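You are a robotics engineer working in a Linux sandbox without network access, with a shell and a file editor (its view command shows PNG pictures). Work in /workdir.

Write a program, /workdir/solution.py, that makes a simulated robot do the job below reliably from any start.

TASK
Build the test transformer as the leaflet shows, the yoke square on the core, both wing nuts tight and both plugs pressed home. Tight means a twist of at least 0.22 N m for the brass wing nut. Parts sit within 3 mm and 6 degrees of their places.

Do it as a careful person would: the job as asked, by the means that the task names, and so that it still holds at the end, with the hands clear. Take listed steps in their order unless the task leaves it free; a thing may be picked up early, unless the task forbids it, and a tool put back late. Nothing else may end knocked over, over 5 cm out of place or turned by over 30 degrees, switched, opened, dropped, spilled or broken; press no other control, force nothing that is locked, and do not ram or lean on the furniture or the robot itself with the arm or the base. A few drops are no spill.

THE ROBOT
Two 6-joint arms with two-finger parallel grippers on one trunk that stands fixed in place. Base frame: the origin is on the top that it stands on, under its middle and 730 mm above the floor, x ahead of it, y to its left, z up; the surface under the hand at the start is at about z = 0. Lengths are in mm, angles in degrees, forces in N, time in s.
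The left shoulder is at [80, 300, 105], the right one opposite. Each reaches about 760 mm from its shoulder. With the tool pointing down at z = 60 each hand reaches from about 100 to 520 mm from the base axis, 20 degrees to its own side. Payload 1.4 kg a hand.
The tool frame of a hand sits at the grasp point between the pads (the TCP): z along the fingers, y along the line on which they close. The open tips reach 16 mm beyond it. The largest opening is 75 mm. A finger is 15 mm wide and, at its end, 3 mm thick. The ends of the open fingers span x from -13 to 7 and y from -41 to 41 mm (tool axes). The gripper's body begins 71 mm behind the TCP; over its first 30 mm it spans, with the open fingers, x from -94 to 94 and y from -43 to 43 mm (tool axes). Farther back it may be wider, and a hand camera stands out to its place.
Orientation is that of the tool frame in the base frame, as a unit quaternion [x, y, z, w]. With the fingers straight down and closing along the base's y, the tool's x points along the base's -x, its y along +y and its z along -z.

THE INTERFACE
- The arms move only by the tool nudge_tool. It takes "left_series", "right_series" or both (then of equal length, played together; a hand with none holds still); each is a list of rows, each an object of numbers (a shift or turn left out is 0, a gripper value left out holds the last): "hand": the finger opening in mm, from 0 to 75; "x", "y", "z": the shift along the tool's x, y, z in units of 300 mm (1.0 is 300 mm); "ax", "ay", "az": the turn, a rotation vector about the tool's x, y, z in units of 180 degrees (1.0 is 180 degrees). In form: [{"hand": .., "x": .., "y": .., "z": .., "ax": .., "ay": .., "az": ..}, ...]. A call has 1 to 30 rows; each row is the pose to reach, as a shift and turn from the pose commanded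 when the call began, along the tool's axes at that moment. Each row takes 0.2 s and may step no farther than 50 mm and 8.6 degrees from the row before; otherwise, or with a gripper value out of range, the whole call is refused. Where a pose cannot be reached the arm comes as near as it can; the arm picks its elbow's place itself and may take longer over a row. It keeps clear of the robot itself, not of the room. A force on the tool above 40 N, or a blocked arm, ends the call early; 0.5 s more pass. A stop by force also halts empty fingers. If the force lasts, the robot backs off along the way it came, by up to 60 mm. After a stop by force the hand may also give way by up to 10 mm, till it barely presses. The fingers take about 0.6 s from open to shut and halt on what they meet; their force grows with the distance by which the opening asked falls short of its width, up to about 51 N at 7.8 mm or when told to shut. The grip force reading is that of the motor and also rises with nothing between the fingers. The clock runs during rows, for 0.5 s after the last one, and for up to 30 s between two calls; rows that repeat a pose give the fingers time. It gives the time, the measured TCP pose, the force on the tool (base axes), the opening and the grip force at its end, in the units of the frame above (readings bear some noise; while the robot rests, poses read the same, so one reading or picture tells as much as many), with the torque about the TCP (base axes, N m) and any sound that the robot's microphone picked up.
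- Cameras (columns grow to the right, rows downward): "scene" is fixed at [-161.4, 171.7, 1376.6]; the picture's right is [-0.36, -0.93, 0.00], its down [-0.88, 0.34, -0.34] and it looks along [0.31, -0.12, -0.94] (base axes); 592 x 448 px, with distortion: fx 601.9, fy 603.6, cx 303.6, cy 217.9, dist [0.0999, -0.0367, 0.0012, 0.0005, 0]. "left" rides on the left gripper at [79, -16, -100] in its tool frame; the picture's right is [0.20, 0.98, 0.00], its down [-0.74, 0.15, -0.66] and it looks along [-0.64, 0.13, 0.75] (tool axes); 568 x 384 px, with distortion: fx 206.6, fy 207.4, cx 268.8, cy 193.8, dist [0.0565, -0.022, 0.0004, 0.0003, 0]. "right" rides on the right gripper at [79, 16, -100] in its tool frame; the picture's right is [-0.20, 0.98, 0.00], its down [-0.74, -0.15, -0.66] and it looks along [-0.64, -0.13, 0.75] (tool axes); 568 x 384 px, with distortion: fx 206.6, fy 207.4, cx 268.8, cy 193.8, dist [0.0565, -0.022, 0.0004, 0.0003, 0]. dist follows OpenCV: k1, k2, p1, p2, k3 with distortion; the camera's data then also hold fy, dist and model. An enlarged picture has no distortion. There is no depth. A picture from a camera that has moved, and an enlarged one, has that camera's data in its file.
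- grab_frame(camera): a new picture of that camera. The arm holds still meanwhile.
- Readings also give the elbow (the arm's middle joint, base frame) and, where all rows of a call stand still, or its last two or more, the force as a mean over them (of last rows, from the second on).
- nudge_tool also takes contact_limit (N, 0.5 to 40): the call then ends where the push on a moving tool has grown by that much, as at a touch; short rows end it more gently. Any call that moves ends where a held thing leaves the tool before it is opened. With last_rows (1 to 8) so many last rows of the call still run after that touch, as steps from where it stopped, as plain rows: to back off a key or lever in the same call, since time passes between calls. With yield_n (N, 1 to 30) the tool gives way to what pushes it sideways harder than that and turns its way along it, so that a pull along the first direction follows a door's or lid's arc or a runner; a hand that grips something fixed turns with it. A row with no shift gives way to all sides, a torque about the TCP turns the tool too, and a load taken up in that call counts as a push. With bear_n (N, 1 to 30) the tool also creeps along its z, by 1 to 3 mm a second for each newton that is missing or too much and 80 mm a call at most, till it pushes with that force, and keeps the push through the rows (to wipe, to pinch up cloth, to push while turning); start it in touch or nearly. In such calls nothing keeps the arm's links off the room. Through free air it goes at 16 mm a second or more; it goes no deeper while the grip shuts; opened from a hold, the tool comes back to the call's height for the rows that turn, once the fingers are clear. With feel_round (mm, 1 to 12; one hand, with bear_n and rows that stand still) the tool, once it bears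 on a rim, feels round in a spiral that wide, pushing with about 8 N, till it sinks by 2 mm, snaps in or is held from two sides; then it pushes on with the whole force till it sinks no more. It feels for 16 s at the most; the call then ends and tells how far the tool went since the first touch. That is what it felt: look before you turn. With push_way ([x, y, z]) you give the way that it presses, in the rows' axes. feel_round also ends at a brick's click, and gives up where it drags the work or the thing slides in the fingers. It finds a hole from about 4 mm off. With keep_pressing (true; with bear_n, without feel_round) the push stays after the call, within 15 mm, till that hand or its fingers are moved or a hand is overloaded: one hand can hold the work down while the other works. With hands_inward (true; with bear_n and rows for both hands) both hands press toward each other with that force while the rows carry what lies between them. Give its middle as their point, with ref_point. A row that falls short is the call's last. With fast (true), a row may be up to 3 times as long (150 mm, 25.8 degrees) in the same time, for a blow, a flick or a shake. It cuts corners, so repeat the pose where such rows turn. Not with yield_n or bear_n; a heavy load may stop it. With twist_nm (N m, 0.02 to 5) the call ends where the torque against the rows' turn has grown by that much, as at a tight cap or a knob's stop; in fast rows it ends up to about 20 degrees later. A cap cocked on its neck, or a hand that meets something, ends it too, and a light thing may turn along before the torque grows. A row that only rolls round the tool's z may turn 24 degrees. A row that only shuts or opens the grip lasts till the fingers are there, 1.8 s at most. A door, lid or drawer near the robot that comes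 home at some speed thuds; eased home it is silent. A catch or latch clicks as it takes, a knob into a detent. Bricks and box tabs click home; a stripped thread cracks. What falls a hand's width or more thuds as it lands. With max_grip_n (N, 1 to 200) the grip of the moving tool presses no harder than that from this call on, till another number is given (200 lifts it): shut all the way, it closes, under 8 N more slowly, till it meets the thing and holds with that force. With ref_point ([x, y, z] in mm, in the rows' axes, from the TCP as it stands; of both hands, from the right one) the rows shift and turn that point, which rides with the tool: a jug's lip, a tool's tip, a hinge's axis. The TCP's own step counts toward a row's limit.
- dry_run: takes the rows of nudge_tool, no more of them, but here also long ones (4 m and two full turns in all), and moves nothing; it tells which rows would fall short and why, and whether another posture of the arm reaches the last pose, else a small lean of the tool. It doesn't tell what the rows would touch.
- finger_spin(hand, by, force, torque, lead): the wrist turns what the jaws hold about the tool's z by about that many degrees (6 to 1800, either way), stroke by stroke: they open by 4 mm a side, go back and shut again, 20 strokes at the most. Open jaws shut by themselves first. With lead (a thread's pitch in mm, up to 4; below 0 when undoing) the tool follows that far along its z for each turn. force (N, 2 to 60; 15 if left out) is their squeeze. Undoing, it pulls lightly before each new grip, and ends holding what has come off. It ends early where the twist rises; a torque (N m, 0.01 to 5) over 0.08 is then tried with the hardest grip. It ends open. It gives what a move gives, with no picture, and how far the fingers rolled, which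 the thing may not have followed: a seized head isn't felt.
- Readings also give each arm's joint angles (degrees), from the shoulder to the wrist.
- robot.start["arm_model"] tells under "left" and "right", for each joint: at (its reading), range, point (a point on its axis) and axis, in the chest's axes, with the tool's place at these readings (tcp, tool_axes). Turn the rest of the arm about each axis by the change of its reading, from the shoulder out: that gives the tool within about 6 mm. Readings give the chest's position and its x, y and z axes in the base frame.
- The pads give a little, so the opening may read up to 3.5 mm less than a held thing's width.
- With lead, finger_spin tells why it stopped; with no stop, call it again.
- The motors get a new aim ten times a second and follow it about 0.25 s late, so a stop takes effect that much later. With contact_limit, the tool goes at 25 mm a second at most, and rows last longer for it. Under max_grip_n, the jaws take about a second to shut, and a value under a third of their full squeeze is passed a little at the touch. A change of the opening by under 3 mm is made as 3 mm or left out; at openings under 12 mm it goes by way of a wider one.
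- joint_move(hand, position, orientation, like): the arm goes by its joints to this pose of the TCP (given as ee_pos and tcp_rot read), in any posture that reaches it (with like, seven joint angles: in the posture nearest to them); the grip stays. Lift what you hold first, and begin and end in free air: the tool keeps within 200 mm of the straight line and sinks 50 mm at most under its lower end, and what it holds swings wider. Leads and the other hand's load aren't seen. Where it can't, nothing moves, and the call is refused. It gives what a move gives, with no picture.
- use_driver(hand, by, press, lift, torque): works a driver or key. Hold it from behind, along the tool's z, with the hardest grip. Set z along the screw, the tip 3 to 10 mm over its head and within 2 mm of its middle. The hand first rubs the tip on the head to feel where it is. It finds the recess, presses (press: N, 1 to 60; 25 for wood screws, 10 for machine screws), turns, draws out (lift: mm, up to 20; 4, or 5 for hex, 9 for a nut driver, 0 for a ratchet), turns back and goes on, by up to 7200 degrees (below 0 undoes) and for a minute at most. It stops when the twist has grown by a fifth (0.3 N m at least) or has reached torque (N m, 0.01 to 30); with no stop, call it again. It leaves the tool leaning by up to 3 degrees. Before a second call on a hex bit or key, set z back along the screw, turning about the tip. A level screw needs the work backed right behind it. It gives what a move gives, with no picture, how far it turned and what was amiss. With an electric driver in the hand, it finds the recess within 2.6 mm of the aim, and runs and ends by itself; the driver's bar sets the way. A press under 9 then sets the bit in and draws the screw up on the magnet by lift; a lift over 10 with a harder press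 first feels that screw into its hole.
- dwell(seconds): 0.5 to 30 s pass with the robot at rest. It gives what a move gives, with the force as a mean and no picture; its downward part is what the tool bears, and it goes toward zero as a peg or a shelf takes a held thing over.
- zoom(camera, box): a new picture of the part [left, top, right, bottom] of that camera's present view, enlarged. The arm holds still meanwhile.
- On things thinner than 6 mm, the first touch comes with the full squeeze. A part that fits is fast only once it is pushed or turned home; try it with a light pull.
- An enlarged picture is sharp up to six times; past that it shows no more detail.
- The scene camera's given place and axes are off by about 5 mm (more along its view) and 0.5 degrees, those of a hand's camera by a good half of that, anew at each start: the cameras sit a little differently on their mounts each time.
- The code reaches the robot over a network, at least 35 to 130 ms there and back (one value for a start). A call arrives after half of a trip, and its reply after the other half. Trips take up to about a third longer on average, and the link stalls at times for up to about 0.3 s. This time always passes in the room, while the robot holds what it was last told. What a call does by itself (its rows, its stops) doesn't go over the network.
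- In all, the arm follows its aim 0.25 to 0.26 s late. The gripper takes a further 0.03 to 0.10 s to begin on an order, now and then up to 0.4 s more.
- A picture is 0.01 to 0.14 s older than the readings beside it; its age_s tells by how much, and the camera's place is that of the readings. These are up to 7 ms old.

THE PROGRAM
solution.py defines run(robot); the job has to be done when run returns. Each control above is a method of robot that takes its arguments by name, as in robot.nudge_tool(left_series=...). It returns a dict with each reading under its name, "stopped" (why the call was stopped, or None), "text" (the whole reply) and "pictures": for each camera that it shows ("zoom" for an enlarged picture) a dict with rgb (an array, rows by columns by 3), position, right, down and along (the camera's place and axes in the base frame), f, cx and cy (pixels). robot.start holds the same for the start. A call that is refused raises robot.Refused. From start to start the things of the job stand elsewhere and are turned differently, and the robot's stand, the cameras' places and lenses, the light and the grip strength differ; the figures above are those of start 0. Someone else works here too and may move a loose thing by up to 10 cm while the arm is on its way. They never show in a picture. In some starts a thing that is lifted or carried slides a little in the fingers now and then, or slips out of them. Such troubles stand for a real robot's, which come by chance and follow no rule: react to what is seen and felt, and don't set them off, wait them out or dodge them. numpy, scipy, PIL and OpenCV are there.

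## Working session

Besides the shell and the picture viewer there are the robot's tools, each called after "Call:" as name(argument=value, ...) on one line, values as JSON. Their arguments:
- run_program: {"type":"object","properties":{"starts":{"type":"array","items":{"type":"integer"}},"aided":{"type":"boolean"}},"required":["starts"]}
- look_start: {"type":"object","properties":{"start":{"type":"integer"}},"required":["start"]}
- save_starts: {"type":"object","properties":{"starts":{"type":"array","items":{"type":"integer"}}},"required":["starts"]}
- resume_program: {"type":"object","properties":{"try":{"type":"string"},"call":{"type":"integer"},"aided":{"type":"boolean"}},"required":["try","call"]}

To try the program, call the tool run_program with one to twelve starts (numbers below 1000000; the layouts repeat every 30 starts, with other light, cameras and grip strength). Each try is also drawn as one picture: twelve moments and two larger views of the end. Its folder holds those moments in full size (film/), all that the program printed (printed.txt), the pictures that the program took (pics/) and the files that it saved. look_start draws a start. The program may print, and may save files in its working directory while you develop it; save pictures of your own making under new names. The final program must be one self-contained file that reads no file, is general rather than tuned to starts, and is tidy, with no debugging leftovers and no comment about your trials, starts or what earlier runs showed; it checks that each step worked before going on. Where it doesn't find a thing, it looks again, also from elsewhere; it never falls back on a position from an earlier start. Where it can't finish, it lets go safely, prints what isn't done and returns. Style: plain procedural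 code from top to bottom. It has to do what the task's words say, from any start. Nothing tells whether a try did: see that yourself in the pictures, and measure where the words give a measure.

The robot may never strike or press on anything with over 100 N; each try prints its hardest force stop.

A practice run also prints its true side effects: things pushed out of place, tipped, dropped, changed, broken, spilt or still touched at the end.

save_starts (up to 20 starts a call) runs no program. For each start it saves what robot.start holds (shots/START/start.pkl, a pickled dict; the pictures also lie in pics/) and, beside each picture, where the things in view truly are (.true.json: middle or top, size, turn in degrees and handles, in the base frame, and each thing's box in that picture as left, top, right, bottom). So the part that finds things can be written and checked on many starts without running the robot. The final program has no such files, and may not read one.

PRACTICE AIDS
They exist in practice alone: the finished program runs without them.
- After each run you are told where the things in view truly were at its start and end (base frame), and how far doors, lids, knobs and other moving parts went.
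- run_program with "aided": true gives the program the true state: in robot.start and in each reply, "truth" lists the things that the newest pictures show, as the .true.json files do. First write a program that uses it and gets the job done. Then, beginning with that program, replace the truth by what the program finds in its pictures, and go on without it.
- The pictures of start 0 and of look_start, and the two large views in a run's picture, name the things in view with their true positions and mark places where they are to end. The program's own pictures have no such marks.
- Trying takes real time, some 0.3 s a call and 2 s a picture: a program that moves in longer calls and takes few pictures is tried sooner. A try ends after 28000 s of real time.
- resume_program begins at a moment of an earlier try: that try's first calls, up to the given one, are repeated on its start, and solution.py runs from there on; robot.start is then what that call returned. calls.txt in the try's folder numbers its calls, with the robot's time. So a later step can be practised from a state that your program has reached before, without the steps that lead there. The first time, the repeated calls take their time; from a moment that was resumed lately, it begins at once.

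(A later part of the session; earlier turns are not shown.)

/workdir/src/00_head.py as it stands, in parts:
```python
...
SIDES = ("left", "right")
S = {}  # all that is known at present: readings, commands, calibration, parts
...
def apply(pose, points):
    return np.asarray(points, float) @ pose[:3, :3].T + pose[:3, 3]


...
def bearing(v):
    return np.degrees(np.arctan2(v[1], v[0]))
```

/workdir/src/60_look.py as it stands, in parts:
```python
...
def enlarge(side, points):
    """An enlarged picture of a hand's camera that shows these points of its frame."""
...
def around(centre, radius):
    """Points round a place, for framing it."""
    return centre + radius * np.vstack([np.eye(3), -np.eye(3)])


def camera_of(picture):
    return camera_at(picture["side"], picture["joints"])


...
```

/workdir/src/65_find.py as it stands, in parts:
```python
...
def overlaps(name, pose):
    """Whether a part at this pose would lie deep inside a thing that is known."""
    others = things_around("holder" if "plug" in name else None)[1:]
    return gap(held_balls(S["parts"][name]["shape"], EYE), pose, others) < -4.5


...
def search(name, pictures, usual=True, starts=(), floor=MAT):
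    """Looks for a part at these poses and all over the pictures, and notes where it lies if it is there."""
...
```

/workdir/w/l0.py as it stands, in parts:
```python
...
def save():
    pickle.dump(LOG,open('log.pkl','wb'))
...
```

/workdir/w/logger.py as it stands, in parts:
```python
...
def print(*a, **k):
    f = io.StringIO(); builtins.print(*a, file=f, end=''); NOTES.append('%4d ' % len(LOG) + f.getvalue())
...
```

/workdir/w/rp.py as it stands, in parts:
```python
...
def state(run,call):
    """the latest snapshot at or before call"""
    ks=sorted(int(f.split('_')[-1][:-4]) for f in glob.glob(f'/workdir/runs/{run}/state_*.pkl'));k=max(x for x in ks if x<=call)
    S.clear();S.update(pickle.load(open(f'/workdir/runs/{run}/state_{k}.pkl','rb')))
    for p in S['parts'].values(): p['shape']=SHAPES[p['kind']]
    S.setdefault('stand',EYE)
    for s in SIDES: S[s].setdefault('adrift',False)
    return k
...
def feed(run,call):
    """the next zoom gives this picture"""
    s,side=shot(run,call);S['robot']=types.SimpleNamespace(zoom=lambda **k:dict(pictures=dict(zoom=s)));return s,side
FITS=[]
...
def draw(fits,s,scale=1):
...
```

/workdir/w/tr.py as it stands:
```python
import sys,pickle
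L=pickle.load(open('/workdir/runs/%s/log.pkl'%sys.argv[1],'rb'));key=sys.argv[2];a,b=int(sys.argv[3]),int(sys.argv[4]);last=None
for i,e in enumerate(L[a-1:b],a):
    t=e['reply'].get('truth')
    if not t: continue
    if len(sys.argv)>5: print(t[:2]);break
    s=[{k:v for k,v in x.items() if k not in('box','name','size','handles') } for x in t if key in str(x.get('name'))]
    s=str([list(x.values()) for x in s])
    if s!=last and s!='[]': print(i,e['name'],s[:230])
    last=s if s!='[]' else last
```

View /workdir/w/a.png

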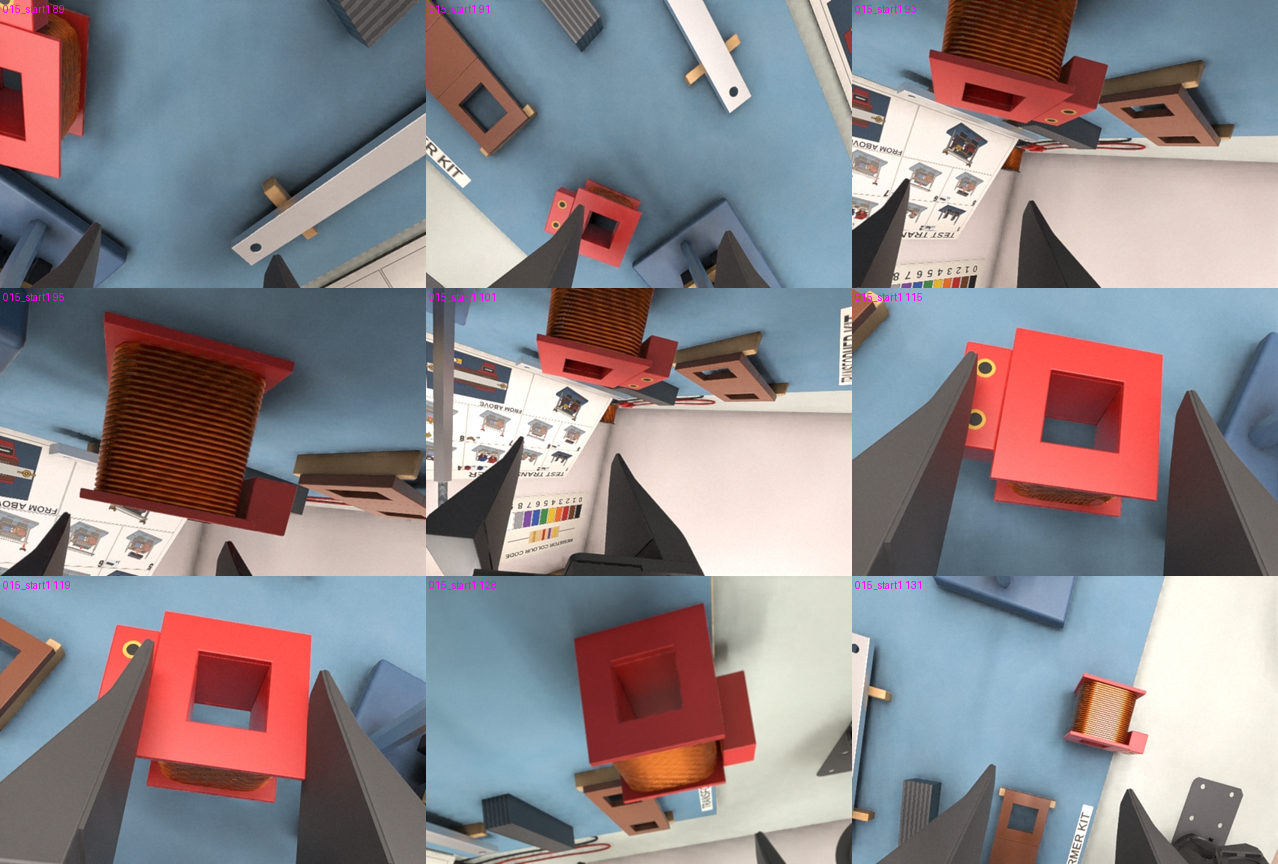

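```bash
cd /workdir && cat src/20_fit.py src/25_paint.py
```

```text
# ---------------------------------------------------------------- fitting models to pictures

def to_pixels(picture, points):
    """Where points of the camera's frame show in an enlarged picture."""
    return points[..., :2] / np.maximum(points[..., 2:], 1.0) * picture["f"] + picture["middle"]


def in_picture(picture, pixels, rim=3):
    height, width = picture["image"].shape[:2]
    return (pixels > rim).all(-1) & (pixels < (width - 1 - rim, height - 1 - rim)).all(-1)


def sample(image, pixels):
    flat = pixels.reshape(len(pixels), -1, 2).astype(np.float32)
    values = cv2.remap(image, flat, None, cv2.INTER_LINEAR, borderMode=cv2.BORDER_REPLICATE)
    return values.reshape(pixels.shape[:-1] + image.shape[2:])


def cast(points, shape, pose, growth=0.0):
    """Follows the rays to points of the camera's frame: the share of the way to the first solid, and which."""
    shares, hits = np.full(len(points), np.inf), np.full(len(points), -1)
    rays, eye = unit(points), inv(pose)[:3, 3]
    for k, (centre, radius) in enumerate(zip(apply(pose, shape["middles"]), norm(shape["halves"] + growth))):
        near = np.flatnonzero(centre @ centre - (rays @ centre) ** 2 < radius ** 2)
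        if len(near):
            faces = shape["faces"][k]
            slope = points[near] @ (pose[:3, :3] @ faces[:, :3].T)
            cross = (growth - faces[:, :3] @ eye - faces[:, 3]) / np.where(np.abs(slope) < 1e-9, 1e-9, slope)
            enter = np.where(slope < 0, cross, 0).max(1)
            first = enter < np.minimum(np.where(slope >= 0, cross, np.inf).min(1), shares[near])
            shares[near[first]], hits[near[first]] = enter[first], k
    return shares, hits


def hidden(points, screens):
    """Which points of the camera's frame lie behind one of the screens: (model, pose, growth)."""
    behind = np.zeros(len(points), bool)
    for shape, pose, growth in screens:
        behind |= cast(points, shape, pose, growth)[0] < 1
    return behind


def seen_edges(shape, pose, picture, screens, gap=5.0, most=500):
    """The samples of a model's edges that show in the picture, about gap pixels apart."""
    edges = shape["edges"]
    sight = inv(pose)[:3, 3] - edges[:, :3]
    front1, front2 = (sight * edges[:, 6:9]).sum(1) >= 0, (sight * edges[:, 9:12]).sum(1) >= 0
    edges = edges[np.where(edges[:, 13] > 0, front1 | front2, front1 != front2)]
    points = apply(pose, edges[:, :3])
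    pixels = to_pixels(picture, points)
    length = norm(to_pixels(picture, points + edges[:, 3:6] @ pose[:3, :3].T) - pixels) * edges[:, 12]
    length *= in_picture(picture, pixels) & (points[:, 2] > 10)
    steps = np.floor(np.cumsum(length) / max(gap, length.sum() / (1.5 * most)))
    keep = np.flatnonzero(np.diff(steps, prepend=0) > 0)
    return edges[keep[~hidden(points[keep], [(shape, pose, -0.12), *screens])]]


def project_edges(edges, pose, picture):
    """The samples' pixels and the normals of the edges there."""
    points = apply(pose, edges[:, :3])
    pixels = to_pixels(picture, points)
    way = unit(to_pixels(picture, points + 0.1 * edges[:, 3:6] @ pose[:3, :3].T) - pixels)
    return pixels, way[:, ::-1] * (-1, 1)


def find_steps(picture, pixels, normals, reach):
    """The three clearest steps in colour across each sample: their offsets and their weights."""
    offsets = np.arange(-reach - 2, reach + 3, dtype=float)
    line = pixels[:, None] + offsets[:, None] * normals[:, None]
    sideways = normals[:, None, ::-1] * (-1.5, 1.5)
    profile = sum(sample(picture["image"], line + k * sideways) for k in (-1, 0, 1)) / 3
    step = norm(profile[:, 2:] - profile[:, :-2]) / 2
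    a, b, c = step[:, :-2], step[:, 1:-1], step[:, 2:]
    peak = np.where((b >= a) & (b > c) & (b > picture["grain"]), b, 0)
    place = offsets[2:-2] + 0.5 * (a - c) / np.minimum(a - 2 * b + c, -1e-6)
    best = np.argsort(-peak, axis=1)[:, :3]
    peak, place = np.take_along_axis(peak, best, 1), np.take_along_axis(place, best, 1)
    return np.where(peak > 0, place, 1e3), peak / (peak + 3 * picture["grain"]) * np.sqrt(peak / (peak[:, :1] + 1e-6))


def edge_jacobian(edges, pose, picture, normals):
    """How the samples move across their edges as the model shifts and turns in its own frame."""
    points = apply(pose, edges[:, :3])
    slope = np.c_[normals, -(normals * points[:, :2]).sum(1) / points[:, 2]] * (picture["f"] / points[:, 2:])
    slope = slope @ pose[:3, :3]
    return np.c_[slope, np.radians(np.cross(edges[:, :3], slope))]


def refine(shape, pose, pictures, screens, doubt, reaches=(8, 5, 3, 2), prior=None):
    """Fits the pose of a model in the camera's frame; doubt is the covariance of the prior pose.

    Gives the pose, the share of the visible edges that were met, their number, and what the
    pictures tell about the pose as an information matrix. It also gives the model's axis across which
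    the fewest edges were met, as a slide of one pixel, and the share of those that were.
    """
    prior, stiffness = pose if prior is None else prior, np.linalg.inv(doubt)
    fit = {"pose": pose, "met": 0.0, "count": 0, "information": np.zeros((6, 6)), "support": 0.0, "slide": np.zeros(3)}
    for reach in reaches:
        views = []
        for picture in pictures:
            edges = seen_edges(shape, pose, picture, screens)
            if len(edges) > 5:
                pixels, normals = project_edges(edges, pose, picture)
                views.append((picture, edges, pixels, normals, *find_steps(picture, pixels, normals, reach)))
        if not views:
            break
        for width in (0.6 * reach, 0.45 * reach, 0.35 * reach, 0.3 * reach):
            rows, misses, weights = [], [], []
            for picture, edges, pixels, normals, place, clear in views:
                miss = place - ((to_pixels(picture, apply(pose, edges[:, :3])) - pixels) * normals).sum(1)[:, None]
                weight = clear / (1 + (miss / width) ** 2) ** 2
                best = np.arange(len(edges)), weight.argmax(1)
                rows.append(edge_jacobian(edges, pose, picture, normals))
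                misses.append(miss[best])
                weights.append(weight[best])
            rows, misses, weights = np.vstack(rows), np.concatenate(misses), np.concatenate(weights)
            information = rows.T @ (rows * weights[:, None]) / max(width, 1.0) ** 2 / 2
            pull = rows.T @ (weights * misses) / max(width, 1.0) ** 2 / 2 + stiffness @ to_six(inv(pose) @ prior)
            pose = pose @ from_six(np.linalg.solve(information + stiffness, pull))
        telling = rows[:, :3] ** 2
        shares = (telling[np.abs(misses) < 1.5].sum(0) + telling.max()) / (telling.sum(0) + telling.max())
        fit = {"pose": pose, "met": np.mean(np.abs(misses) < 1.0), "count": len(misses), "information": information,
               "support": shares.min(), "slide": np.eye(3)[shares.argmin()] / np.sqrt(telling[:, shares.argmin()].max() + 1e-6)}
    return fit


def prepare(shot, mat):
    """An enlarged picture, made ready for fitting."""
    image = cv2.GaussianBlur(shot["rgb"].astype(np.float32), (0, 0), 0.8)
    grain = np.median(norm(image[::4, 2::4] - image[::4, :-2:4][:, :image[:, 2::4].shape[1]])) / 2
    return {"image": image, "f": shot["f"], "middle": np.array([shot["cx"], shot["cy"]]), "grain": 1.2 + 1.5 * grain,
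            "mat": mat}


# ---------------------------------------------------------------- finding things by their paints

# The ranges of log(red / green), log(blue / green) and log(brightness), each against the mat's.
PAINTS = {"red": ((0.6, 9), (-0.35, 0.1), (-9, 9)), "blue": ((-0.5, 0.25), (0.2, 0.9), (-9, 9)),
          "brass": ((0.2, 0.65), (-9, -0.22), (-9, 9)), "brown": ((0.38, 0.7), (-0.38, -0.13), (-0.7, 0.2)),
          "dark": ((0.18, 0.33), (-0.18, 0.02), (-9, -0.15)), "tan": ((0.3, 0.52), (-0.58, -0.25), (-0.7, 0.5)),
          "yellow": ((0.22, 0.5), (-9, -0.6), (-0.4, 0.6)), "steel": ((0.15, 0.33), (-0.2, -0.05), (0.05, 9)),
          "slate": ((-0.03, 0.12), (0.07, 0.14), (-0.5, 0.3))}


def tints(image):
    logs = np.log(image[::2, ::2].astype(np.float32) + 6)
    return np.dstack([logs[..., 0] - logs[..., 1], logs[..., 2] - logs[..., 1], logs.max(-1)])


def mat_tint(tint, guess=(-0.27, 0.14, 5.1), within=(0.17, 0.15, 0.8)):
    """The mat's colour in a picture: that of the pixels which are near the guess."""
    mat = (np.abs(tint - guess) < within).all(-1)
    return np.median(tint[mat], axis=0) if mat.mean() > 0.03 else np.array(guess)


def paint_map(picture, paint):
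    """How much each pixel of a picture, at half its size, looks like a paint."""
    if "tints" not in picture:
        tint = tints(picture["image"])
        picture["tints"] = tint - mat_tint(tint, picture["mat"], (0.09, 0.05, 0.6))
    if paint not in picture:
        low, high = np.array(PAINTS[paint]).T
        beyond = np.maximum(np.maximum(low - picture["tints"], picture["tints"] - high), 0) / (0.045, 0.045, 0.15)
        deep_shade = np.clip(-0.6 - picture["tints"][..., 2], 0, 0.6) * (paint == "dark")
        picture[paint] = np.maximum(np.exp(-0.5 * (beyond ** 2).sum(-1)), deep_shade)
    return picture[paint]


def depth_map(picture, screens):
    """How far the nearest of the screens is from the camera, at a quarter of the picture's size."""
    height, width = picture["image"].shape[:2]
    pixels = np.stack(np.meshgrid(np.arange(0, width, 4), np.arange(0, height, 4)), -1)
    rays = np.c_[((pixels - picture["middle"]) / picture["f"]).reshape(-1, 2), np.ones(pixels.size // 2)]
    depths = [cast(rays, shape, pose, growth + 0.5)[0] for shape, pose, growth in screens]
    return np.min([np.full(len(rays), np.inf), *depths], axis=0).reshape(pixels.shape[:2])


def look_up(values, pixels, step):
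    cells = np.clip(np.rint(pixels / step).astype(int), 0, np.array(values.shape[1::-1]) - 1)
    return values[cells[..., 1], cells[..., 0]]


def swatch(shape, pose, across=20):
    """Points that show on a model at this pose, with their paints, and points just around it, with none."""
    growth = 2 + 0.04 * np.ptp(shape["corners"], axis=0).min()
    corners = apply(pose, shape["corners"] + growth * np.sign(shape["corners"] - shape["corners"].mean(0)))
    middle, size, angle = cv2.minAreaRect((corners[:, :2] / np.maximum(corners[:, 2:], 20)).astype(np.float32))
    step = np.sqrt(size[0] * size[1]) / across
    grid = np.stack(np.meshgrid(*[np.arange(step / 2, s, step) - s / 2 for s in size]), -1).reshape(-1, 2)
    rays = np.c_[grid @ turn("z", -angle)[:2, :2] + middle, np.ones(len(grid))]
    shares, solids = cast(rays, shape, pose)
    shares[solids < 0] = cast(rays[solids < 0], shape, pose, growth)[0]
    hit = np.isfinite(shares)
    return apply(inv(pose), rays[hit] * shares[hit, None]), np.array([*shape["paints"], ""])[solids[hit]]


def likeness(shape, poses, picture, depths, across=20):
    """For like poses of a model: how well its paints show in the picture, and how much of it is in view."""
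    points, paints = swatch(shape, poses[0], across)
    points = points @ poses[:, :3, :3].transpose(0, 2, 1) + poses[:, None, :3, 3]
    pixels = to_pixels(picture, points)
    inside, nearest = in_picture(picture, pixels, 0), look_up(depths, pixels, 4)
    seen, total, weight = inside & (nearest > points[..., 2] - 2), 0.0, 1e-9
    for paint in PAINTS.keys() & set(paints):
        own = paints == paint
        share = seen[:, own] / np.sqrt(own.sum())
        total = total + (share * look_up(paint_map(picture, paint), pixels[:, own], 2)).sum(1)
        weight = weight + share.sum(1) + 0.05 * np.sqrt(own.sum())
    rim = paints == ""
    free = (inside & np.isinf(nearest))[:, rim]
    spill = (free * look_up(paint_map(picture, shape["paints"][0]), pixels[:, rim], 2)).sum(1) / (free.sum(1) + 2)
    return total / weight - 0.6 * spill, seen[:, ~rim].sum(1) / max((~rim).sum(), 1)


def scatter(pose, sixes):
    poses = np.tile(EYE, (len(sixes), 1, 1))
    poses[:, :3, :3], poses[:, :3, 3] = Rotation.from_rotvec(np.radians(sixes[:, 3:])).as_matrix(), sixes[:, :3]
    return pose @ poses


def align_paints(shape, pose, picture, depths, doubt):
    """The pose, within the doubt, at which a model's paints show best."""
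    random, stiffness = np.random.default_rng(1), np.linalg.inv(doubt)
    mean, width = np.zeros(6), 1.5 * doubt
    for _ in range(6):
        sixes = np.vstack([mean, random.multivariate_normal(mean, width, 300, method="eigh")])
        score = likeness(shape, scatter(pose, sixes), picture, depths, 28)[0]
        best = sixes[np.argsort(0.004 * ((sixes @ stiffness) * sixes).sum(1) - score)[:25]]
        mean, width = best.mean(0), 0.8 * np.cov(best.T) + 0.2 * width
    return pose @ from_six(mean)


def judge(fit, shape, picture, depths):
    """Adds to a fit how much of the model is in view, and its worth from 0 to 1."""
    like, seen = likeness(shape, fit["pose"][None], picture, depths, 28)
    worth = (fit["met"] * np.clip(like[0] + 0.35, 0, 1) + 0.4 * max(like[0] - 0.65, 0)) * min(1, fit["count"] / 30)
    return dict(fit, seen=seen[0], like=like[0], worth=worth)


def match(shape, pose, picture, screens, doubt, good=0.75, depths=None):
    """Fits a model that is near this pose: by its edges, and unless that is good, by its paints first.

    A fit that could slide along the edges which it has met is also tried farther along them.
    """
    depths = depth_map(picture, screens) if depths is None else depths
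    random, fits = np.random.default_rng(2), []

    def fit_from(first, prior, reaches=(8, 5, 3, 2)):
        return judge(refine(shape, first, [picture], screens, doubt, reaches, prior), shape, picture, depths)

    for attempt in range(7):
        if attempt == 1:
            aligned = align_paints(shape, pose, picture, depths, doubt)
        first = pose if attempt == 0 else aligned
        if attempt > 1:
            first = first @ from_six(0.35 * random.multivariate_normal(np.zeros(6), doubt, method="eigh"))
        fits.append(fit_from(first, pose) if attempt == 1 else fit_from(first, pose, (16, 11, 8, 5, 3, 2)))
        if fits[-1]["worth"] > good + 0.1 - 0.03 * attempt:
            break
    best = max(fits, key=lambda fit: fit["worth"])
    if best["support"] > 0.45 or best["met"] < 0.45:
        return best
    slides = [shift(*pixels * best["slide"]) for pixels in (-47, -37, -27, -17, -8, 8, 17, 27, 37, 47)]
    fits = [fit_from(best["pose"] @ slide, pose @ slide) for slide in slides]
    return max([best] + [fit for fit in fits if fit["support"] > 0.45], key=lambda fit: fit["worth"] + 0.3 * fit["support"])


def blobs(picture, paint, size, camera, height, depths, area):
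    """The places at this height, inside the area, where unexplained patches of a paint and of that size show."""
    rows, columns = depths.shape
    pixels = np.stack(np.meshgrid(np.arange(columns), np.arange(rows)), -1) * 4.0
    rays = np.dstack([(pixels - picture["middle"]) / picture["f"], np.ones(depths.shape)]) @ camera[:3, :3].T
    far = (height - camera[2, 3]) / np.minimum(rays[..., 2], -0.05)
    places = camera[:3, 3] + rays * far[..., None]
    inside = ((places[..., :2] > area[0]) & (places[..., :2] < area[1])).all(-1) & np.isinf(depths)
    if not inside.any():
        return []
    patch = cv2.resize(paint_map(picture, paint), (columns, rows), interpolation=cv2.INTER_AREA) * inside
    sigma = 0.3 * size * picture["f"] / np.median(far[inside]) / 4
    strength = cv2.GaussianBlur(patch, (0, 0), sigma) - 0.6 * cv2.GaussianBlur(patch, (0, 0), 2.5 * sigma)
    peaks = (strength == cv2.dilate(strength, np.ones((2 * int(sigma) + 3,) * 2))) & (strength > 0.1)
    return places[peaks][np.argsort(-strength[peaks])][:5]


def planar_doubt(shape, pose, *deviations):
    """A doubt along the base's axes about a model's middle, in the model's own frame."""
    lever = carry(inv(pose) @ shift(*apply(pose, shape["corners"].mean(0))))
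    return lever @ spread(*deviations) @ lever.T


def guesses(shape, ways, picture, camera, depths, area):
    """Where a model may lie in a picture, going by its paints: (score, pose, how far off it may be)."""
    middle, extent, back = shape["corners"].mean(0), np.ptp(shape["corners"], axis=0), inv(camera)
    size = 0.8 * np.sqrt(np.prod(np.sort(extent)[1:]))
    for place in blobs(picture, shape["paints"][0], size, camera, apply(ways[0][0], middle)[2] + 4, depths, area):
        for rest, turns in ways:
            rest = shift(*-apply(rest, middle)[:2]) @ rest
            steps = np.maximum(np.abs(rest[:2, :3]) @ extent, 30) * 0.09
            grid = np.array([(0, 0)] + [(i, j) for i in range(-3, 4) for j in range(-3, 4)]) * steps
            for angle in turns:
                poses = scatter(shift(*place[:2]) @ turn("z", angle), np.c_[grid, np.zeros((len(grid), 4))]) @ rest
                like, seen = likeness(shape, back @ poses, picture, depths, 15)
                corners = shape["corners"] @ poses[:, :2, :3].transpose(0, 2, 1) + poses[:, None, :2, 3]
                score = like * np.minimum(seen + 0.15, 1) * ((corners > area[0]) & (corners < area[1])).all((1, 2))
                yield score.max(), poses[score.argmax()], steps.mean()
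```

```bash
cd /workdir && cat w/v7.py; cat w/dev.py | head -30; sed -n '1,200p' src/10_shapes.py | grep -n -i -A12 'def coil\|^SHAPES' | cut -c1-170
```

```text
from rp import *
import dev,time
dev.note=lambda *a,**k:None
dev.print=lambda *a,**k:None
ims=[]
for run,calls in(('013_start13',(486,490,492,496,500,502)),('013_start3',(430,434,440))):
  for call in calls:
    state(run,call-1);s,side=feed(run,call);FITS.clear();t=time.time()
    for sd in SIDES: S[sd]['holds']=None
    name='left nut' if '13' in run[4:] else [n for n in('left nut','right nut') if S['parts'][n]['seat'] is None][0]
    S['parts'][name]['refuted']=[];pic=enlarge(side,around(np.array([0,0,100.]),10))
    ok=search(name,[pic],False);p=S['parts'][name]['pose']
    best=max(FITS,key=lambda f:f[1]['worth']) if FITS else None
    print(run,call,name,ok,'%.1fs'%(time.time()-t),best and '%.2f'%best[1]['worth'],None if p is None else (p[:3,3],'axis z %.2f wing z %.2f'%(p[2,2],p[2,1])))
    ims.append(cv2.resize(draw([best] if best else [],s,1),(426,288)))
Image.fromarray(np.vstack([np.hstack(ims[i:i+3]) for i in(0,3,6)])).save('a.png')
import os
os.environ['OMP_NUM_THREADS']=os.environ['OPENBLAS_NUM_THREADS']='1'
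import glob,json,pickle,sys
import numpy as np
from PIL import Image
np.set_printoptions(precision=2,suppress=True,linewidth=170)
for f in sorted(glob.glob('/workdir/src/*.py')): exec(compile(open(f).read(),f,'exec'))
def cam_of(j):
    T=np.eye(4);R=np.array([j['right'],j['down'],j['along']]).T
    u,_,v=np.linalg.svd(R);T[:3,:3]=u@v;T[:3,3]=j['position'];return T
def load(f,mat=None):
    j=json.load(open(f[:-4]+'.json'));j['rgb']=np.array(Image.open(f).convert('RGB'))
    if 'dist' in j:
        K=np.array([[j['f'],0,j['cx']],[0,j['fy'],j['cy']],[0,0,1]]);K2=K.copy();K2[1,1]=j['f']
        j['rgb']=cv2.undistort(j['rgb'],K,np.array(j['dist']),None,K2)
    p=prepare(j,mat_tint(tints(j['rgb'])) if mat is None else mat);p['cam']=cam_of(j);p['rgb']=j['rgb'];p['file']=f
    return p
def overlay(pic,items,screens=(),scale=2,gap=4):
    im=cv2.resize(pic['rgb'],None,fx=scale,fy=scale,interpolation=cv2.INTER_CUBIC)
    for k,(shape,pose) in enumerate(items):
        others=[(s,p,-0.12) for j,(s,p) in enumerate(items) if j!=k]
        e=seen_edges(shape,pose,pic,[*screens,*others],gap=gap,most=3000)
        if not len(e): continue
        px,n=project_edges(e,pose,pic)
        pl,cl=find_steps(pic,px,n,2)
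        ok=np.abs(pl).min(1)<1
        for u,o in zip(px,ok):
            cv2.circle(im,tuple(((u+.5)*scale*8-4).astype(int)),8,(0,255,0) if o else (255,0,255),-1,cv2.LINE_AA,3)
    return im
def tile(ims,cols,out):
74:def coil_model(paint):
75-    top, bottom = pierced(paint, 28, 28, (47.5, 50)), pierced(paint, 28, 28, (0, 2.5))
76-    winding = [("copper", block((-25, 25), (-25, 25), (2.5, 44), 3))]
77-    sockets = [rod(-36.1, y, [(r, 49), (r, 50)], 24) for y in (-9.5, 9.5) for r in (2.3, 3.6)]
78-    return model([(paint, block((-44, -25), (-18.8, 18.8), (31, 50)))], top["fill"] + bottom["fill"] + winding,
79-                 top["outlines"] + bottom["outlines"], top["hollows"] + sockets)
80-
81-
82-def nut_model():
83-    wing = [(6.5, 1.25), (16.5, 7.9), (17, 9.3), (17, 17.6), (16.3, 19.2), (15.2, 19.9), (10.9, 19.9), (9.9, 19.3), (6.5, 12.1)]
84-    wings = [np.array([(x, s * y, z) for x in (-1.5, 1.5) for y, z in wing]) for s in (1, -1)]
85-    return model([("brass", p) for p in (rod(0, 0, [(7.5, 0), (7.5, 11)], 32), *wings)],
86-                 hollows=[rod(0, 0, [(3.36, 0), (3.36, 11)], 24)], spacing=0.7)
--
95:SHAPES = {
96-    "stand": stand_model(),
97-    "stand with bar": stand_model(("steel", block((-11, 11), (-102, 102), (146, 154)))),
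98-    "spacer": model(**pierced("tan", 24, 24, (0, 8))),
99-    "red coil": coil_model("red"),
100-    "blue coil": coil_model("blue"),
101-    "plate": model(**pierced("brown", 24, 68, (0, 6), (-42, 42))),
102-    "yoke": model([("dark", block((-13, 13), (-55, 55), (0, 26)))]),
103-    "bar": model([("steel", block((-11, 11), (-102, 102), (0, 8)))],
104-                 hollows=[rod(0, y, [(3.7, 7), (3.7, 8)], 24) for y in (-90, 90)]),
105-    "nut": nut_model(),
106-    "bridging plug": plug_model("dark", 26),
107-    "lamp plug": plug_model("yellow", 18, [("any", rod(0, 0, [(5, 18), (5, 22.45)])), ("any", BULB)]),
```

```bash
cd /workdir/w && cat > v9.py <<'E'
from rp import *
import dev,time,sys
dev.note=lambda *a,**k:None
dev.print=lambda *a,**k:None
run,name=sys.argv[1],sys.argv[2];ims=[]
for call in map(int,sys.argv[3:]):
    state(run,call-1);s,side=feed(run,call);FITS.clear();t=time.time()
    for sd in SIDES: S[sd]['holds']=None
    S['parts'][name]['refuted']=[];pic=enlarge(side,around(np.array([0,0,100.]),10))
    ok=search(name,[pic],False);p=S['parts'][name]['pose']
    print(run,call,name,ok,'%.1fs'%(time.time()-t))
    for f in FITS:
        P=camera_of(pic)@f[1]['pose'];print('   w %.2f met %.2f like %.2f seen %.2f n %d'%tuple(f[1][k] for k in('worth','met','like','seen','count')),apply(P,f[0]['corners'].mean(0)).round(0),'up',P[2,:3],'yaw %.0f'%bearing(P[:2,0]),'ov' if overlaps(name,P) else '')
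    best=max(FITS,key=lambda f:f[1]['worth']) if FITS else None
    ims.append(cv2.resize(draw([best] if best else [],s,1),(639,432)))
while len(ims)%2: ims.append(ims[0]*0)
Image.fromarray(np.vstack([np.hstack(ims[i:i+2]) for i in range(0,len(ims),2)])).save('a.png')
E
python3 v9.py 015_start1 'red coil' 91 131 133 135
```

```text
015_start1 91 red coil True 2.3s
   w 0.41 met 0.39 like 0.70 seen 0.87 n 109 [312. 158.  45.] up [-1. -0.  0.] yaw -177 ov
   w 0.36 met 0.32 like 0.75 seen 0.79 n 96 [306. 160.  46.] up [-1.  0.  0.] yaw -44 
   w 1.01 met 0.93 like 0.85 seen 0.75 n 109 [297. 156.  35.] up [ 0.01 -0.   -1.  ] yaw 29 
   w 0.46 met 0.47 like 0.63 seen 0.82 n 169 [309. 159.  45.] up [-1.    0.   -0.02] yaw -153 
   w 1.01 met 0.92 like 0.87 seen 0.70 n 178 [300. 167.  35.] up [-0.    0.01  1.  ] yaw -61 
   w 0.22 met 0.25 like 0.51 seen 0.77 n 95 [309. 159.  47.] up [-1. -0. -0.] yaw -1 ov
   w 0.25 met 0.27 like 0.57 seen 0.90 n 115 [314. 151.  45.] up [-1.  0.  0.] yaw -172 ov
   w 0.92 met 0.87 like 0.78 seen 0.73 n 120 [300. 167.  35.] up [-0. -0. -1.] yaw -61 
   w 0.45 met 0.50 like 0.56 seen 0.69 n 107 [303. 169.  37.] up [0.   1.   0.02] yaw -61 ov
   w 0.33 met 0.40 like 0.48 seen 0.80 n 164 [304. 168.  38.] up [ 0.   -1.   -0.02] yaw -61 
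015_start1 131 red coil False 0.3s
015_start1 133 red coil False 0.5s
015_start1 135 red coil False 0.0s
```

View /workdir/w/a.png

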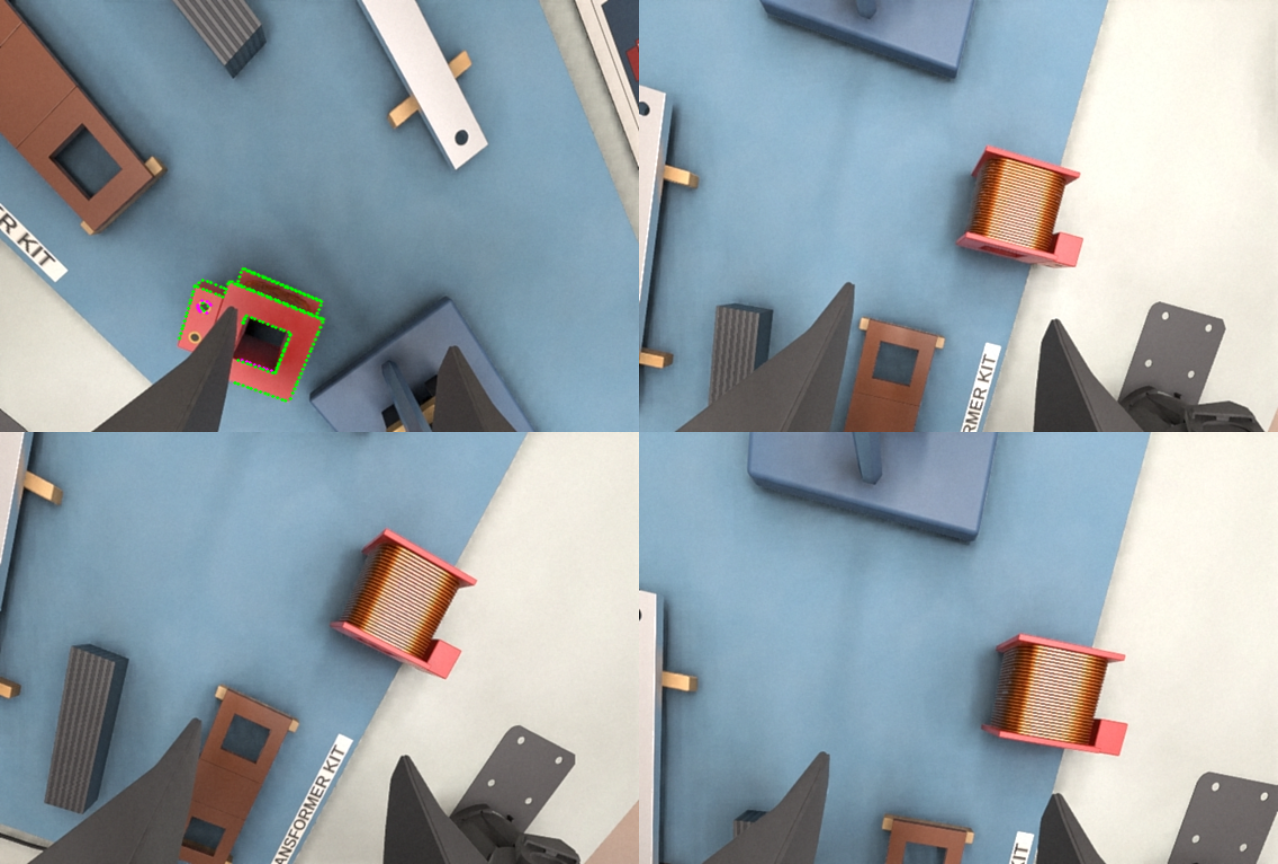

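```bash
cd /workdir && grep -v ' search \| pair \|moved in' runs/015_start10/notes.txt | sed -n '/DONE left spacer/,$p' | cut -c1-150 | head -60; python3 w/tr.py 015_start10 'spacer' 60 140 | cut -c1-150 | head -20
```

```text
  64  113.4 DONE left spacer
  64 SNAP plan right spacer t 113.4
  64    sits? right spacer [ -74.75 -132.78  -44.14    0.02   -0.07    0.11]
  67  151.4 see right spacer met 0.94 like 0.92 seen 1.00 n 290
  68  156.2 PUSH right spacer [-30.91   8.28   0.  ]
  75 SNAP plan right spacer t 167.9
  75    sits? right spacer [ -89.59 -132.83  -43.8     0.03    0.04    1.71]
  77  199.5 see right spacer met 0.96 like 0.90 seen 1.00 n 285
  79  207.8 PUSH right spacer [-22.63  22.63   0.  ]
  86 SNAP plan right spacer t 217.5
  86    sits? right spacer [ -96.67 -118.8   -44.43   -0.15    0.03   11.2 ]
  88  249.3 see right spacer met 0.87 like 0.93 seen 1.00 n 307
  89  251.4 PUSH right spacer [-8.28 30.91  0.  ]
  96 SNAP plan right spacer t 261.1
  96    sits? right spacer [-101.12  -97.56  -44.01   -0.04    0.14   10.42]
  98  292.9 see right spacer met 0.85 like 0.92 seen 1.00 n 275
  99  298.5 PUSH right spacer [ -8.28 -30.91   0.  ]
 106 SNAP plan right spacer t 310.5
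 106    sits? right spacer [-100.34 -113.68  -44.      0.17   -0.06    6.18]
 108  342.1 see right spacer met 0.95 like 0.88 seen 1.00 n 293
 109  346.1 PUSH right spacer [ -8.28 -30.91   0.  ]
 116 SNAP plan right spacer t 357.6
 116    sits? right spacer [-101.3  -131.64  -43.75    0.11   -0.1    -0.77]
 118  389.2 see right spacer met 0.93 like 0.91 seen 1.00 n 291
 119  395.5 PUSH right spacer [-8.28 30.91  0.  ]
 126 SNAP plan right spacer t 406.8
 126    sits? right spacer [-106.36 -117.77  -43.69    0.13    0.09   -0.72]
 128  438.8 see right spacer met 0.85 like 0.89 seen 1.00 n 288
 129  440.7 PUSH right spacer [ 0. 32.  0.]
 136 SNAP plan right spacer t 450.6
 136    sits? right spacer [-104.92  -96.34  -43.85    0.13    0.14   -3.32]
 138  482.6 see right spacer met 0.91 like 0.90 seen 1.00 n 270
 139  487.8 PUSH right spacer [ -0. -32.   0.]
 146 SNAP plan right spacer t 499.5
 146    sits? right spacer [-102.74 -119.8   -43.78    0.08   -0.06   -0.18]
 148  531.1 see right spacer met 0.94 like 0.90 seen 1.00 n 297
 149  533.5 PUSH right spacer [-8.28 30.91  0.  ]
 156 SNAP plan right spacer t 543.6
 156    sits? right spacer [-104.46 -106.66  -44.18    0.04    0.03   -1.25]
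 158  575.2 see right spacer met 0.95 like 0.93 seen 1.00 n 295
 159  579.6 PUSH right spacer [ -0. -32.   0.]
 166 SNAP plan right spacer t 591.5
 166    sits? right spacer [-104.19 -128.29  -43.79    0.13   -0.04   -1.03]
 168  623.1 see right spacer met 0.95 like 0.91 seen 1.00 n 297
 170  631.5 PUSH right spacer [ 0. 32.  0.]
 177 SNAP plan right spacer t 641.2
 177    sits? right spacer [-105.25 -105.15  -44.45   -0.07    0.17   -0.27]
 179  673.0 see right spacer met 0.86 like 0.92 seen 1.00 n 271
 180  678.2 PUSH right spacer [ -0. -32.   0.]
 187 SNAP plan right spacer t 690.2
 187    sits? right spacer [-103.57 -127.81  -43.72    0.06    0.03    0.87]
 189  721.8 see right spacer met 0.96 like 0.90 seen 1.00 n 292
 191  730.2 PUSH right spacer [ 0. 32.  0.]
 198 SNAP plan right spacer t 739.9
 198    sits? right spacer [-105.32 -105.3   -44.41   -0.11    0.15    3.87]
 200  771.7 see right spacer met 0.85 like 0.92 seen 1.00 n 273
 201  777.0 PUSH right spacer [ -0. -32.   0.]
 208 SNAP plan right spacer t 789.0
 208    sits? right spacer [-103.25 -127.66  -43.9     0.11   -0.03    5.17]
 210  820.5 see right spacer met 0.95 like 0.88 seen 1.00 n 293
60 nudge_tool [[[345.0, 142.0, 58.0], 90.0, 1, [54.0, 63.0]], [[270.0, -75.0, 14.0], -90.0, 0, [10.0, 18.0]]]
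62 nudge_tool [[[345.0, 142.0, 58.0], 90.0, 0, [54.0, 62.0]], [[270.0, -75.0, 14.0], -90.0, 0, [10.0, 18.0]]]
70 nudge_tool [[[345.0, 142.0, 58.0], 90.0, 0, [54.0, 62.0]], [[254.0, -72.0, 14.0], -88.0, 0, [10.0, 18.0]]]
81 nudge_tool [[[345.0, 142.0, 58.0], 90.0, 0, [54.0, 62.0]], [[249.0, -62.0, 14.0], -79.0, 0, [10.0, 18.0]]]
91 nudge_tool [[[345.0, 142.0, 58.0], 90.0, 0, [54.0, 62.0]], [[244.0, -41.0, 14.0], -80.0, 0, [10.0, 18.0]]]
101 nudge_tool [[[345.0, 142.0, 58.0], 90.0, 0, [54.0, 62.0]], [[244.0, -54.0, 14.0], -84.0, 0, [10.0, 18.0]]]
111 nudge_tool [[[345.0, 142.0, 58.0], 90.0, 0, [54.0, 62.0]], [[243.0, -71.0, 14.0], -91.0, 0, [10.0, 18.0]]]
121 nudge_tool [[[345.0, 142.0, 58.0], 90.0, 0, [54.0, 62.0]], [[240.0, -61.0, 14.0], -91.0, 0, [10.0, 18.0]]]
131 nudge_tool [[[345.0, 142.0, 58.0], 90.0, 0, [54.0, 62.0]], [[241.0, -39.0, 14.0], -93.0, 0, [10.0, 18.0]]]
```

```bash
cd /workdir && grep -v ' pair \|moved in' runs/015_start22/notes.txt | sed -n '/DONE right spacer/,$p' | cut -c1-170 | head -70; python3 w/tr.py 015_start22 'red coil' 100 190 | cut -c1-150 | head -30
```

```text
  84  153.3 DONE right spacer
  84 SNAP plan red coil t 153.3
  84    sits? red coil [ 19.62 152.57 -52.5   -0.19  -0.04  25.07]
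  84  153.3 PLAN red coil left True tilt 40 > 40 width 56 to [345.57 -58.31  62.  ]
  87  167.1 see red coil met 0.81 like 0.90 seen 1.00 n 397
  89  168.9 see red coil met 0.83 like 0.92 seen 1.00 n 466
  90    at part [ 0.47 -0.42  0.11 -0.11 -0.16 -0.34] 0.2
  91    closed red coil 55.6 of 56
  93  173.8 held red coil met 0.77 like 0.92 seen 0.98 n 406
  94  175.7 STOPPED stopped in row 5 (left hand): the held thing left the tool; the commanded pose is now the measured one
  94  175.7 WENT WRONG place red coil
  94  175.7 FELL red coil [370.41  58.81 166.64]
  96  178.1 SETTLE left True [ 0.06 -0.05  0.1  -0.12 -0.1   0.01]
  99  184.7 FOLLOW STAND 0.8347457627118644 [-0.42 -0.87  0.    0.    0.    0.03]
 101  191.3 search red coil met 0.92 like 0.77 seen 0.99 n 133
 101 SNAP plan red coil t 191.3
 101    sits? red coil [  7.05 151.79  -3.03 152.03 -95.99   0.34]
 101  191.3 PLAN red coil left False tilt 55 > 35 width 56 to [251.65  86.71  38.  ]
 103  226.9 see red coil met 0.84 like 0.69 seen 0.45 n 159
 105  228.8 see red coil met 0.60 like 0.31 seen 1.00 n 357
 106    at part [-9.02  2.19 -0.42 -0.56 -1.61  1.15] 7.6
 107    closed red coil 0.0 of 56
 111  243.4 see red coil met 0.71 like 0.25 seen 0.43 n 170
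 111  243.4 WENT WRONG pick red coil
 112  249.0 ASTRAY left [ 0.1  -0.62 -0.53  0.03  2.25 -0.11]
 113  250.3 SETTLE left True [-0.19 -0.48 -0.32  0.02  2.06  0.04]
 115  252.2 search red coil
 117  257.9 search red coil
 119  264.4 search red coil
 145  309.6 search red coil
 145  309.6 search red coil
 145  309.6 search blue coil met 0.83 like 0.89 seen 1.00 n 251
 145  309.6 search plate met 0.96 like 0.87 seen 0.86 n 218
 145  309.6 search bar met 0.94 like 0.77 seen 0.84 n 112
 145  309.6 search yoke met 0.95 like 0.79 seen 0.75 n 146
 145  309.6 search holder met 0.99 like 0.88 seen 1.00 n 176
 145  309.6 search lamp plug met 0.72 like 0.85 seen 1.00 n 88
 145  309.6 search bridging plug met 0.80 like 0.85 seen 0.91 n 40
 145  309.6 search left nut met 0.97 like 0.81 seen 0.89 n 33
 145  309.6 search right nut met 0.82 like 0.86 seen 1.00 n 57
 146  343.5 ASTRAY left [-0.09 -0.41 -0.37  0.42 -2.9  -0.05]
 147  344.9 SETTLE left True [-0.28 -0.53 -0.54 -0.1  -2.22 -0.02]
 150  349.5 ASTRAY left [  0.47   0.4    0.13 -10.4   -1.82  -3.89]
 151  350.9 SETTLE left True [ 0.67  0.04 -1.11 -0.73 -0.39 -4.28]
 153  355.7 ASTRAY left [-0.35 -0.31 -0.17  0.13 -2.64 -0.39]
 154  357.1 SETTLE left True [-0.07 -0.73 -0.5  -0.39 -2.27 -0.  ]
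 157  361.1 ASTRAY left [ 0.09 -0.29 -0.66 -0.44 -2.42  0.22]
 158  362.5 SETTLE left True [-0.1  -0.45 -0.64 -0.4  -1.67 -0.01]
 161  367.8 ASTRAY left [ 0.21 -0.24 -0.18 -0.72 -2.31  0.21]
 162  369.1 SETTLE left True [-0.18 -0.56 -0.49 -0.4  -1.46 -0.03]
 167  376.1 ASTRAY left [-0.12 -0.41 -0.12  0.48 -2.29 -0.1 ]
 168  377.4 SETTLE left True [-0.02 -0.54 -0.37 -0.23 -1.63 -0.13]
 184  401.8 search red coil
 184  401.8 search red coil
 184  401.8 search blue coil met 0.81 like 0.81 seen 0.99 n 215
 184  401.8 search plate met 0.72 like 0.77 seen 1.00 n 258
 184  401.8 search bar met 0.78 like 0.57 seen 0.95 n 175
 184  401.8 search yoke met 0.96 like 0.73 seen 0.62 n 79
 184  401.8 search holder met 0.92 like 0.84 seen 0.93 n 152
 184  401.8 search lamp plug met 0.69 like 0.92 seen 1.00 n 81
 184  401.8 search bridging plug met 0.73 like 0.83 seen 0.87 n 45
 184  401.8 search left nut met 0.93 like 0.85 seen 1.00 n 56
 184  401.8 search right nut met 0.95 like 0.78 seen 0.84 n 37
 184 Not done: red coil, blue coil, plate, yoke, bar, left nut, right nut, bridging plug, lamp plug
 184 SNAP end t 401.8
100 nudge_tool [[[345.0, 90.0, 35.0], -65.0, 0, [10.0, 60.0]]]
110 nudge_tool [[[336.0, 98.0, 72.0], -64.0, 3, [45.0, 100.0]]]
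112 nudge_tool [[[318.0, 88.0, 158.0], -157.0, 78, [125.0, 191.0]]]
113 joint_move [[[312.0, 86.0, 149.0], -159.0, 75, [115.0, 183.0]]]
114 nudge_tool [[[317.0, 88.0, 159.0], -156.0, 77, [126.0, 192.0]]]
116 nudge_tool [[[243.0, 114.0, 160.0], -155.0, 72, [126.0, 195.0]]]
118 nudge_tool [[[422.0, 72.0, 155.0], -156.0, 71, [120.0, 190.0]]]
119 zoom [[[422.0, 73.0, 155.0], -156.0, 71, [120.0, 189.0]]]
120 nudge_tool [[[292.0, 41.0, 161.0], -170.0, 65, [124.0, 197.0]]]
121 zoom [[[292.0, 41.0, 161.0], -171.0, 65, [124.0, 197.0]]]
122 nudge_tool [[[419.0, 37.0, 156.0], -157.0, 83, [125.0, 187.0]]]
124 nudge_tool [[[399.0, 138.0, 159.0], -140.0, 71, [124.0, 194.0]]]
126 nudge_tool [[[411.0, 248.0, 160.0], -121.0, 71, [125.0, 194.0]]]
127 zoom [[[411.0, 248.0, 160.0], -120.0, 71, [125.0, 194.0]]]
128 nudge_tool [[[288.0, 314.0, 162.0], -121.0, 71, [127.0, 197.0]]]
130 nudge_tool [[[303.0, 192.0, 160.0], -147.0, 71, [126.0, 195.0]]]
132 nudge_tool [[[248.0, 416.0, 233.0], 35.0, 29, [197.0, 269.0]]]
135 nudge_tool [[[248.0, 416.0, 233.0], 35.0, 28, [197.0, 269.0]]]
146 nudge_tool [[[284.0, 25.0, 153.0], 68.0, 82, [121.0, 185.0]]]
147 joint_move [[[287.0, 31.0, 145.0], 67.0, 79, [112.0, 177.0]]]
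148 nudge_tool [[[283.0, 23.0, 155.0], 67.0, 82, [124.0, 187.0]]]
149 zoom [[[283.0, 23.0, 156.0], 66.0, 82, [124.0, 188.0]]]
150 nudge_tool [[[370.0, 6.0, 166.0], 118.0, 82, [129.0, 202.0]]]
151 joint_move [[[359.0, 7.0, 163.0], 107.0, 81, [128.0, 199.0]]]
152 nudge_tool [[[363.0, 6.0, 164.0], 121.0, 82, [128.0, 201.0]]]
153 nudge_tool [[[416.0, 32.0, 154.0], 86.0, 82, [122.0, 186.0]]]
154 joint_move [[[418.0, 39.0, 144.0], 86.0, 79, [111.0, 177.0]]]
155 nudge_tool [[[415.0, 33.0, 153.0], 88.0, 82, [120.0, 185.0]]]
156 zoom [[[416.0, 32.0, 153.0], 89.0, 82, [120.0, 185.0]]]
157 nudge_tool [[[409.0, 108.0, 157.0], 99.0, 70, [121.0, 193.0]]]
```

```bash
cd /workdir && cat src/30_arm.py | sed -n '1,141p' | cut -c1-160 | head -120
```

```text
# ---------------------------------------------------------------- the arms' kinematics

SHOULDER = {"left": shift(60, 300, 105), "right": shift(60, -300, 105)}
LINKS = [(shift(), "z"), (shift(20), "y"), (shift(0, 0, 264), "y"), (shift(245, 0, 60), "y"),
         (shift(74), "z"), (shift(35.3), "x")]
FLANGE = shift(131, 0, -44) @ turn("y", 90)
LOWEST, HIGHEST = np.array([-125, -60, -88, -88, -88, -118]), np.array([125, 118, 80, 88, 88, 118])
DOWN = turn("y", 180)


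def chain(base, joints):
    """The frames of the six joints and of the tool."""
    frames = [base]
    for (link, axis), angle in zip(LINKS, joints):
        frames.append(frames[-1] @ link @ turn(axis, angle))
    return frames[1:] + [frames[-1] @ FLANGE]


def solve(base, poses):
    """The joint angles for one tool pose or many; NaN where it is out of reach."""
    wrist = inv(base) @ poses @ inv(LINKS[5][0] @ FLANGE)
    x, y, z = wrist[..., 0, 3], wrist[..., 1, 3], wrist[..., 2, 3]
    yaw = np.arctan2(y, x)
    ahead = np.cos(yaw) * wrist[..., 0, 0] + np.sin(yaw) * wrist[..., 1, 0]
    across = [np.cos(yaw) * wrist[..., 1, k] - np.sin(yaw) * wrist[..., 0, k] for k in range(3)]
    pitch = np.arctan2(-wrist[..., 2, 0], ahead)
    out, up = np.hypot(x, y) - 20 - 74 * np.cos(pitch), z + 74 * np.sin(pitch)
    span = np.hypot(out, up)
    with np.errstate(invalid="ignore"):
        upper = np.arctan2(out, up) - np.arccos((264 ** 2 + span ** 2 - 245 ** 2 - 60 ** 2) / (2 * 264 * span))
    fore = np.arctan2(60, 245) - np.arctan2(up - 264 * np.cos(upper), out - 264 * np.sin(upper))
    return np.degrees(np.stack([yaw, upper, fore - upper, pitch - fore, np.arcsin(np.clip(across[0], -1, 1)),
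                                np.arctan2(-across[2], across[1])], -1))


def pointing(heading, tilt=0.0, lean=0.0):
    """A tool that points down, tilted toward this heading, which is away from its camera."""
    return turn("z", heading) @ turn("y", -tilt) @ turn("x", lean) @ DOWN


# ---------------------------------------------------------------- calibration
# The unknowns: for each arm the error of its base (6), its joints (6) and its tool (6),
# and then the x, y and turn of the board, whose origin is where the stand first stood.

FIRST = {"left": 0, "right": 18}
ARM_DOUBT = [7, 4, 3, 0.5, 0.9, 0.5] + [0.5, 0.7, 0.7, 2.5, 2, 2] + [2, 2, 2, 0.4, 0.4, 0.4]
READING_DOUBT = spread(0.5, 0.5, 0.5, 0.15, 0.15, 0.15)


def true_chain(side, joints):
    error = S["errors"][FIRST[side]:]
    frames = chain(SHOULDER[side] @ from_six(error[:6]), joints + error[6:12])
    return frames[:6] + [frames[6] @ from_six(error[12:18])]


def tool_at(side, joints=None):
    """Where the tool truly is at these readings of the joints, or at the present ones."""
    return true_chain(side, S[side]["joints"] if joints is None else joints)[6]


def camera_at(side, joints=None):
    return tool_at(side, joints) @ S[side]["mount"]


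def joints_for(side, poses):
    """The readings at which the tool truly has these poses."""
    error = S["errors"][FIRST[side]:]
    return solve(SHOULDER[side] @ from_six(error[:6]), poses @ inv(from_six(error[12:18]))) - error[6:12]


def limits(side):
    """The readings between which the joints stay off their stops, whatever their true angles are."""
    error = S["errors"][FIRST[side] + 6:FIRST[side] + 12]
    return LOWEST - np.minimum(error - 1, 0), HIGHEST - np.maximum(error + 1, 0)


def leeway(side, joints):
    """The degrees left to the nearest joint limit."""
    low, high = limits(side)
    return np.nan_to_num(np.minimum(joints - low, high - joints).min(-1), nan=-99)


def board_pose():
    return shift(*S["errors"][36:38]) @ turn("z", S["errors"][38])


def stand_pose():
    return board_pose() @ S["stand"]


def error_slopes(side, joints, pose):
    """How a thing that the camera sees at this pose seems to move, in its own frame, with the unknowns."""
    frames, back, first = true_chain(side, joints), inv(pose), FIRST[side]
    slopes = np.zeros((6, 39))
    slopes[:, first:first + 6] = carry(back @ SHOULDER[side])
    for k, (_, axis) in enumerate(LINKS):
        slopes[:, first + 6 + k] = carry(back @ frames[k])[:, 3 + "xyz".index(axis)]
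    slopes[:, first + 12:first + 18] = carry(back @ frames[6])
    return slopes


def reading_doubt(side, joints, pose):
    lever = carry(inv(pose) @ camera_at(side, joints))
    return lever @ READING_DOUBT @ lever.T


def sight_doubt(side, joints, pose):
    """How unsure it is where a thing of the stand's frame shows to the camera."""
    slopes = error_slopes(side, joints, pose)
    slopes[:, 36:] = -carry(inv(pose) @ board_pose())[:, [0, 1, 5]]
    return slopes @ S["error doubt"] @ slopes.T + reading_doubt(side, joints, pose)


def calibrate():
    """Fits the unknowns to all sightings: of the stand, and of things that lie level on the mat."""
    stiffness, before = np.linalg.inv(spread(*ARM_DOUBT, *ARM_DOUBT, 1e4, 1e4, 30)), board_pose()
    for _ in range(3):
        matrix, pull = stiffness.copy(), -stiffness @ S["errors"]
        for side, joints, seen, doubt, height in S["sightings"]:
            pose = camera_at(side, joints) @ seen
```

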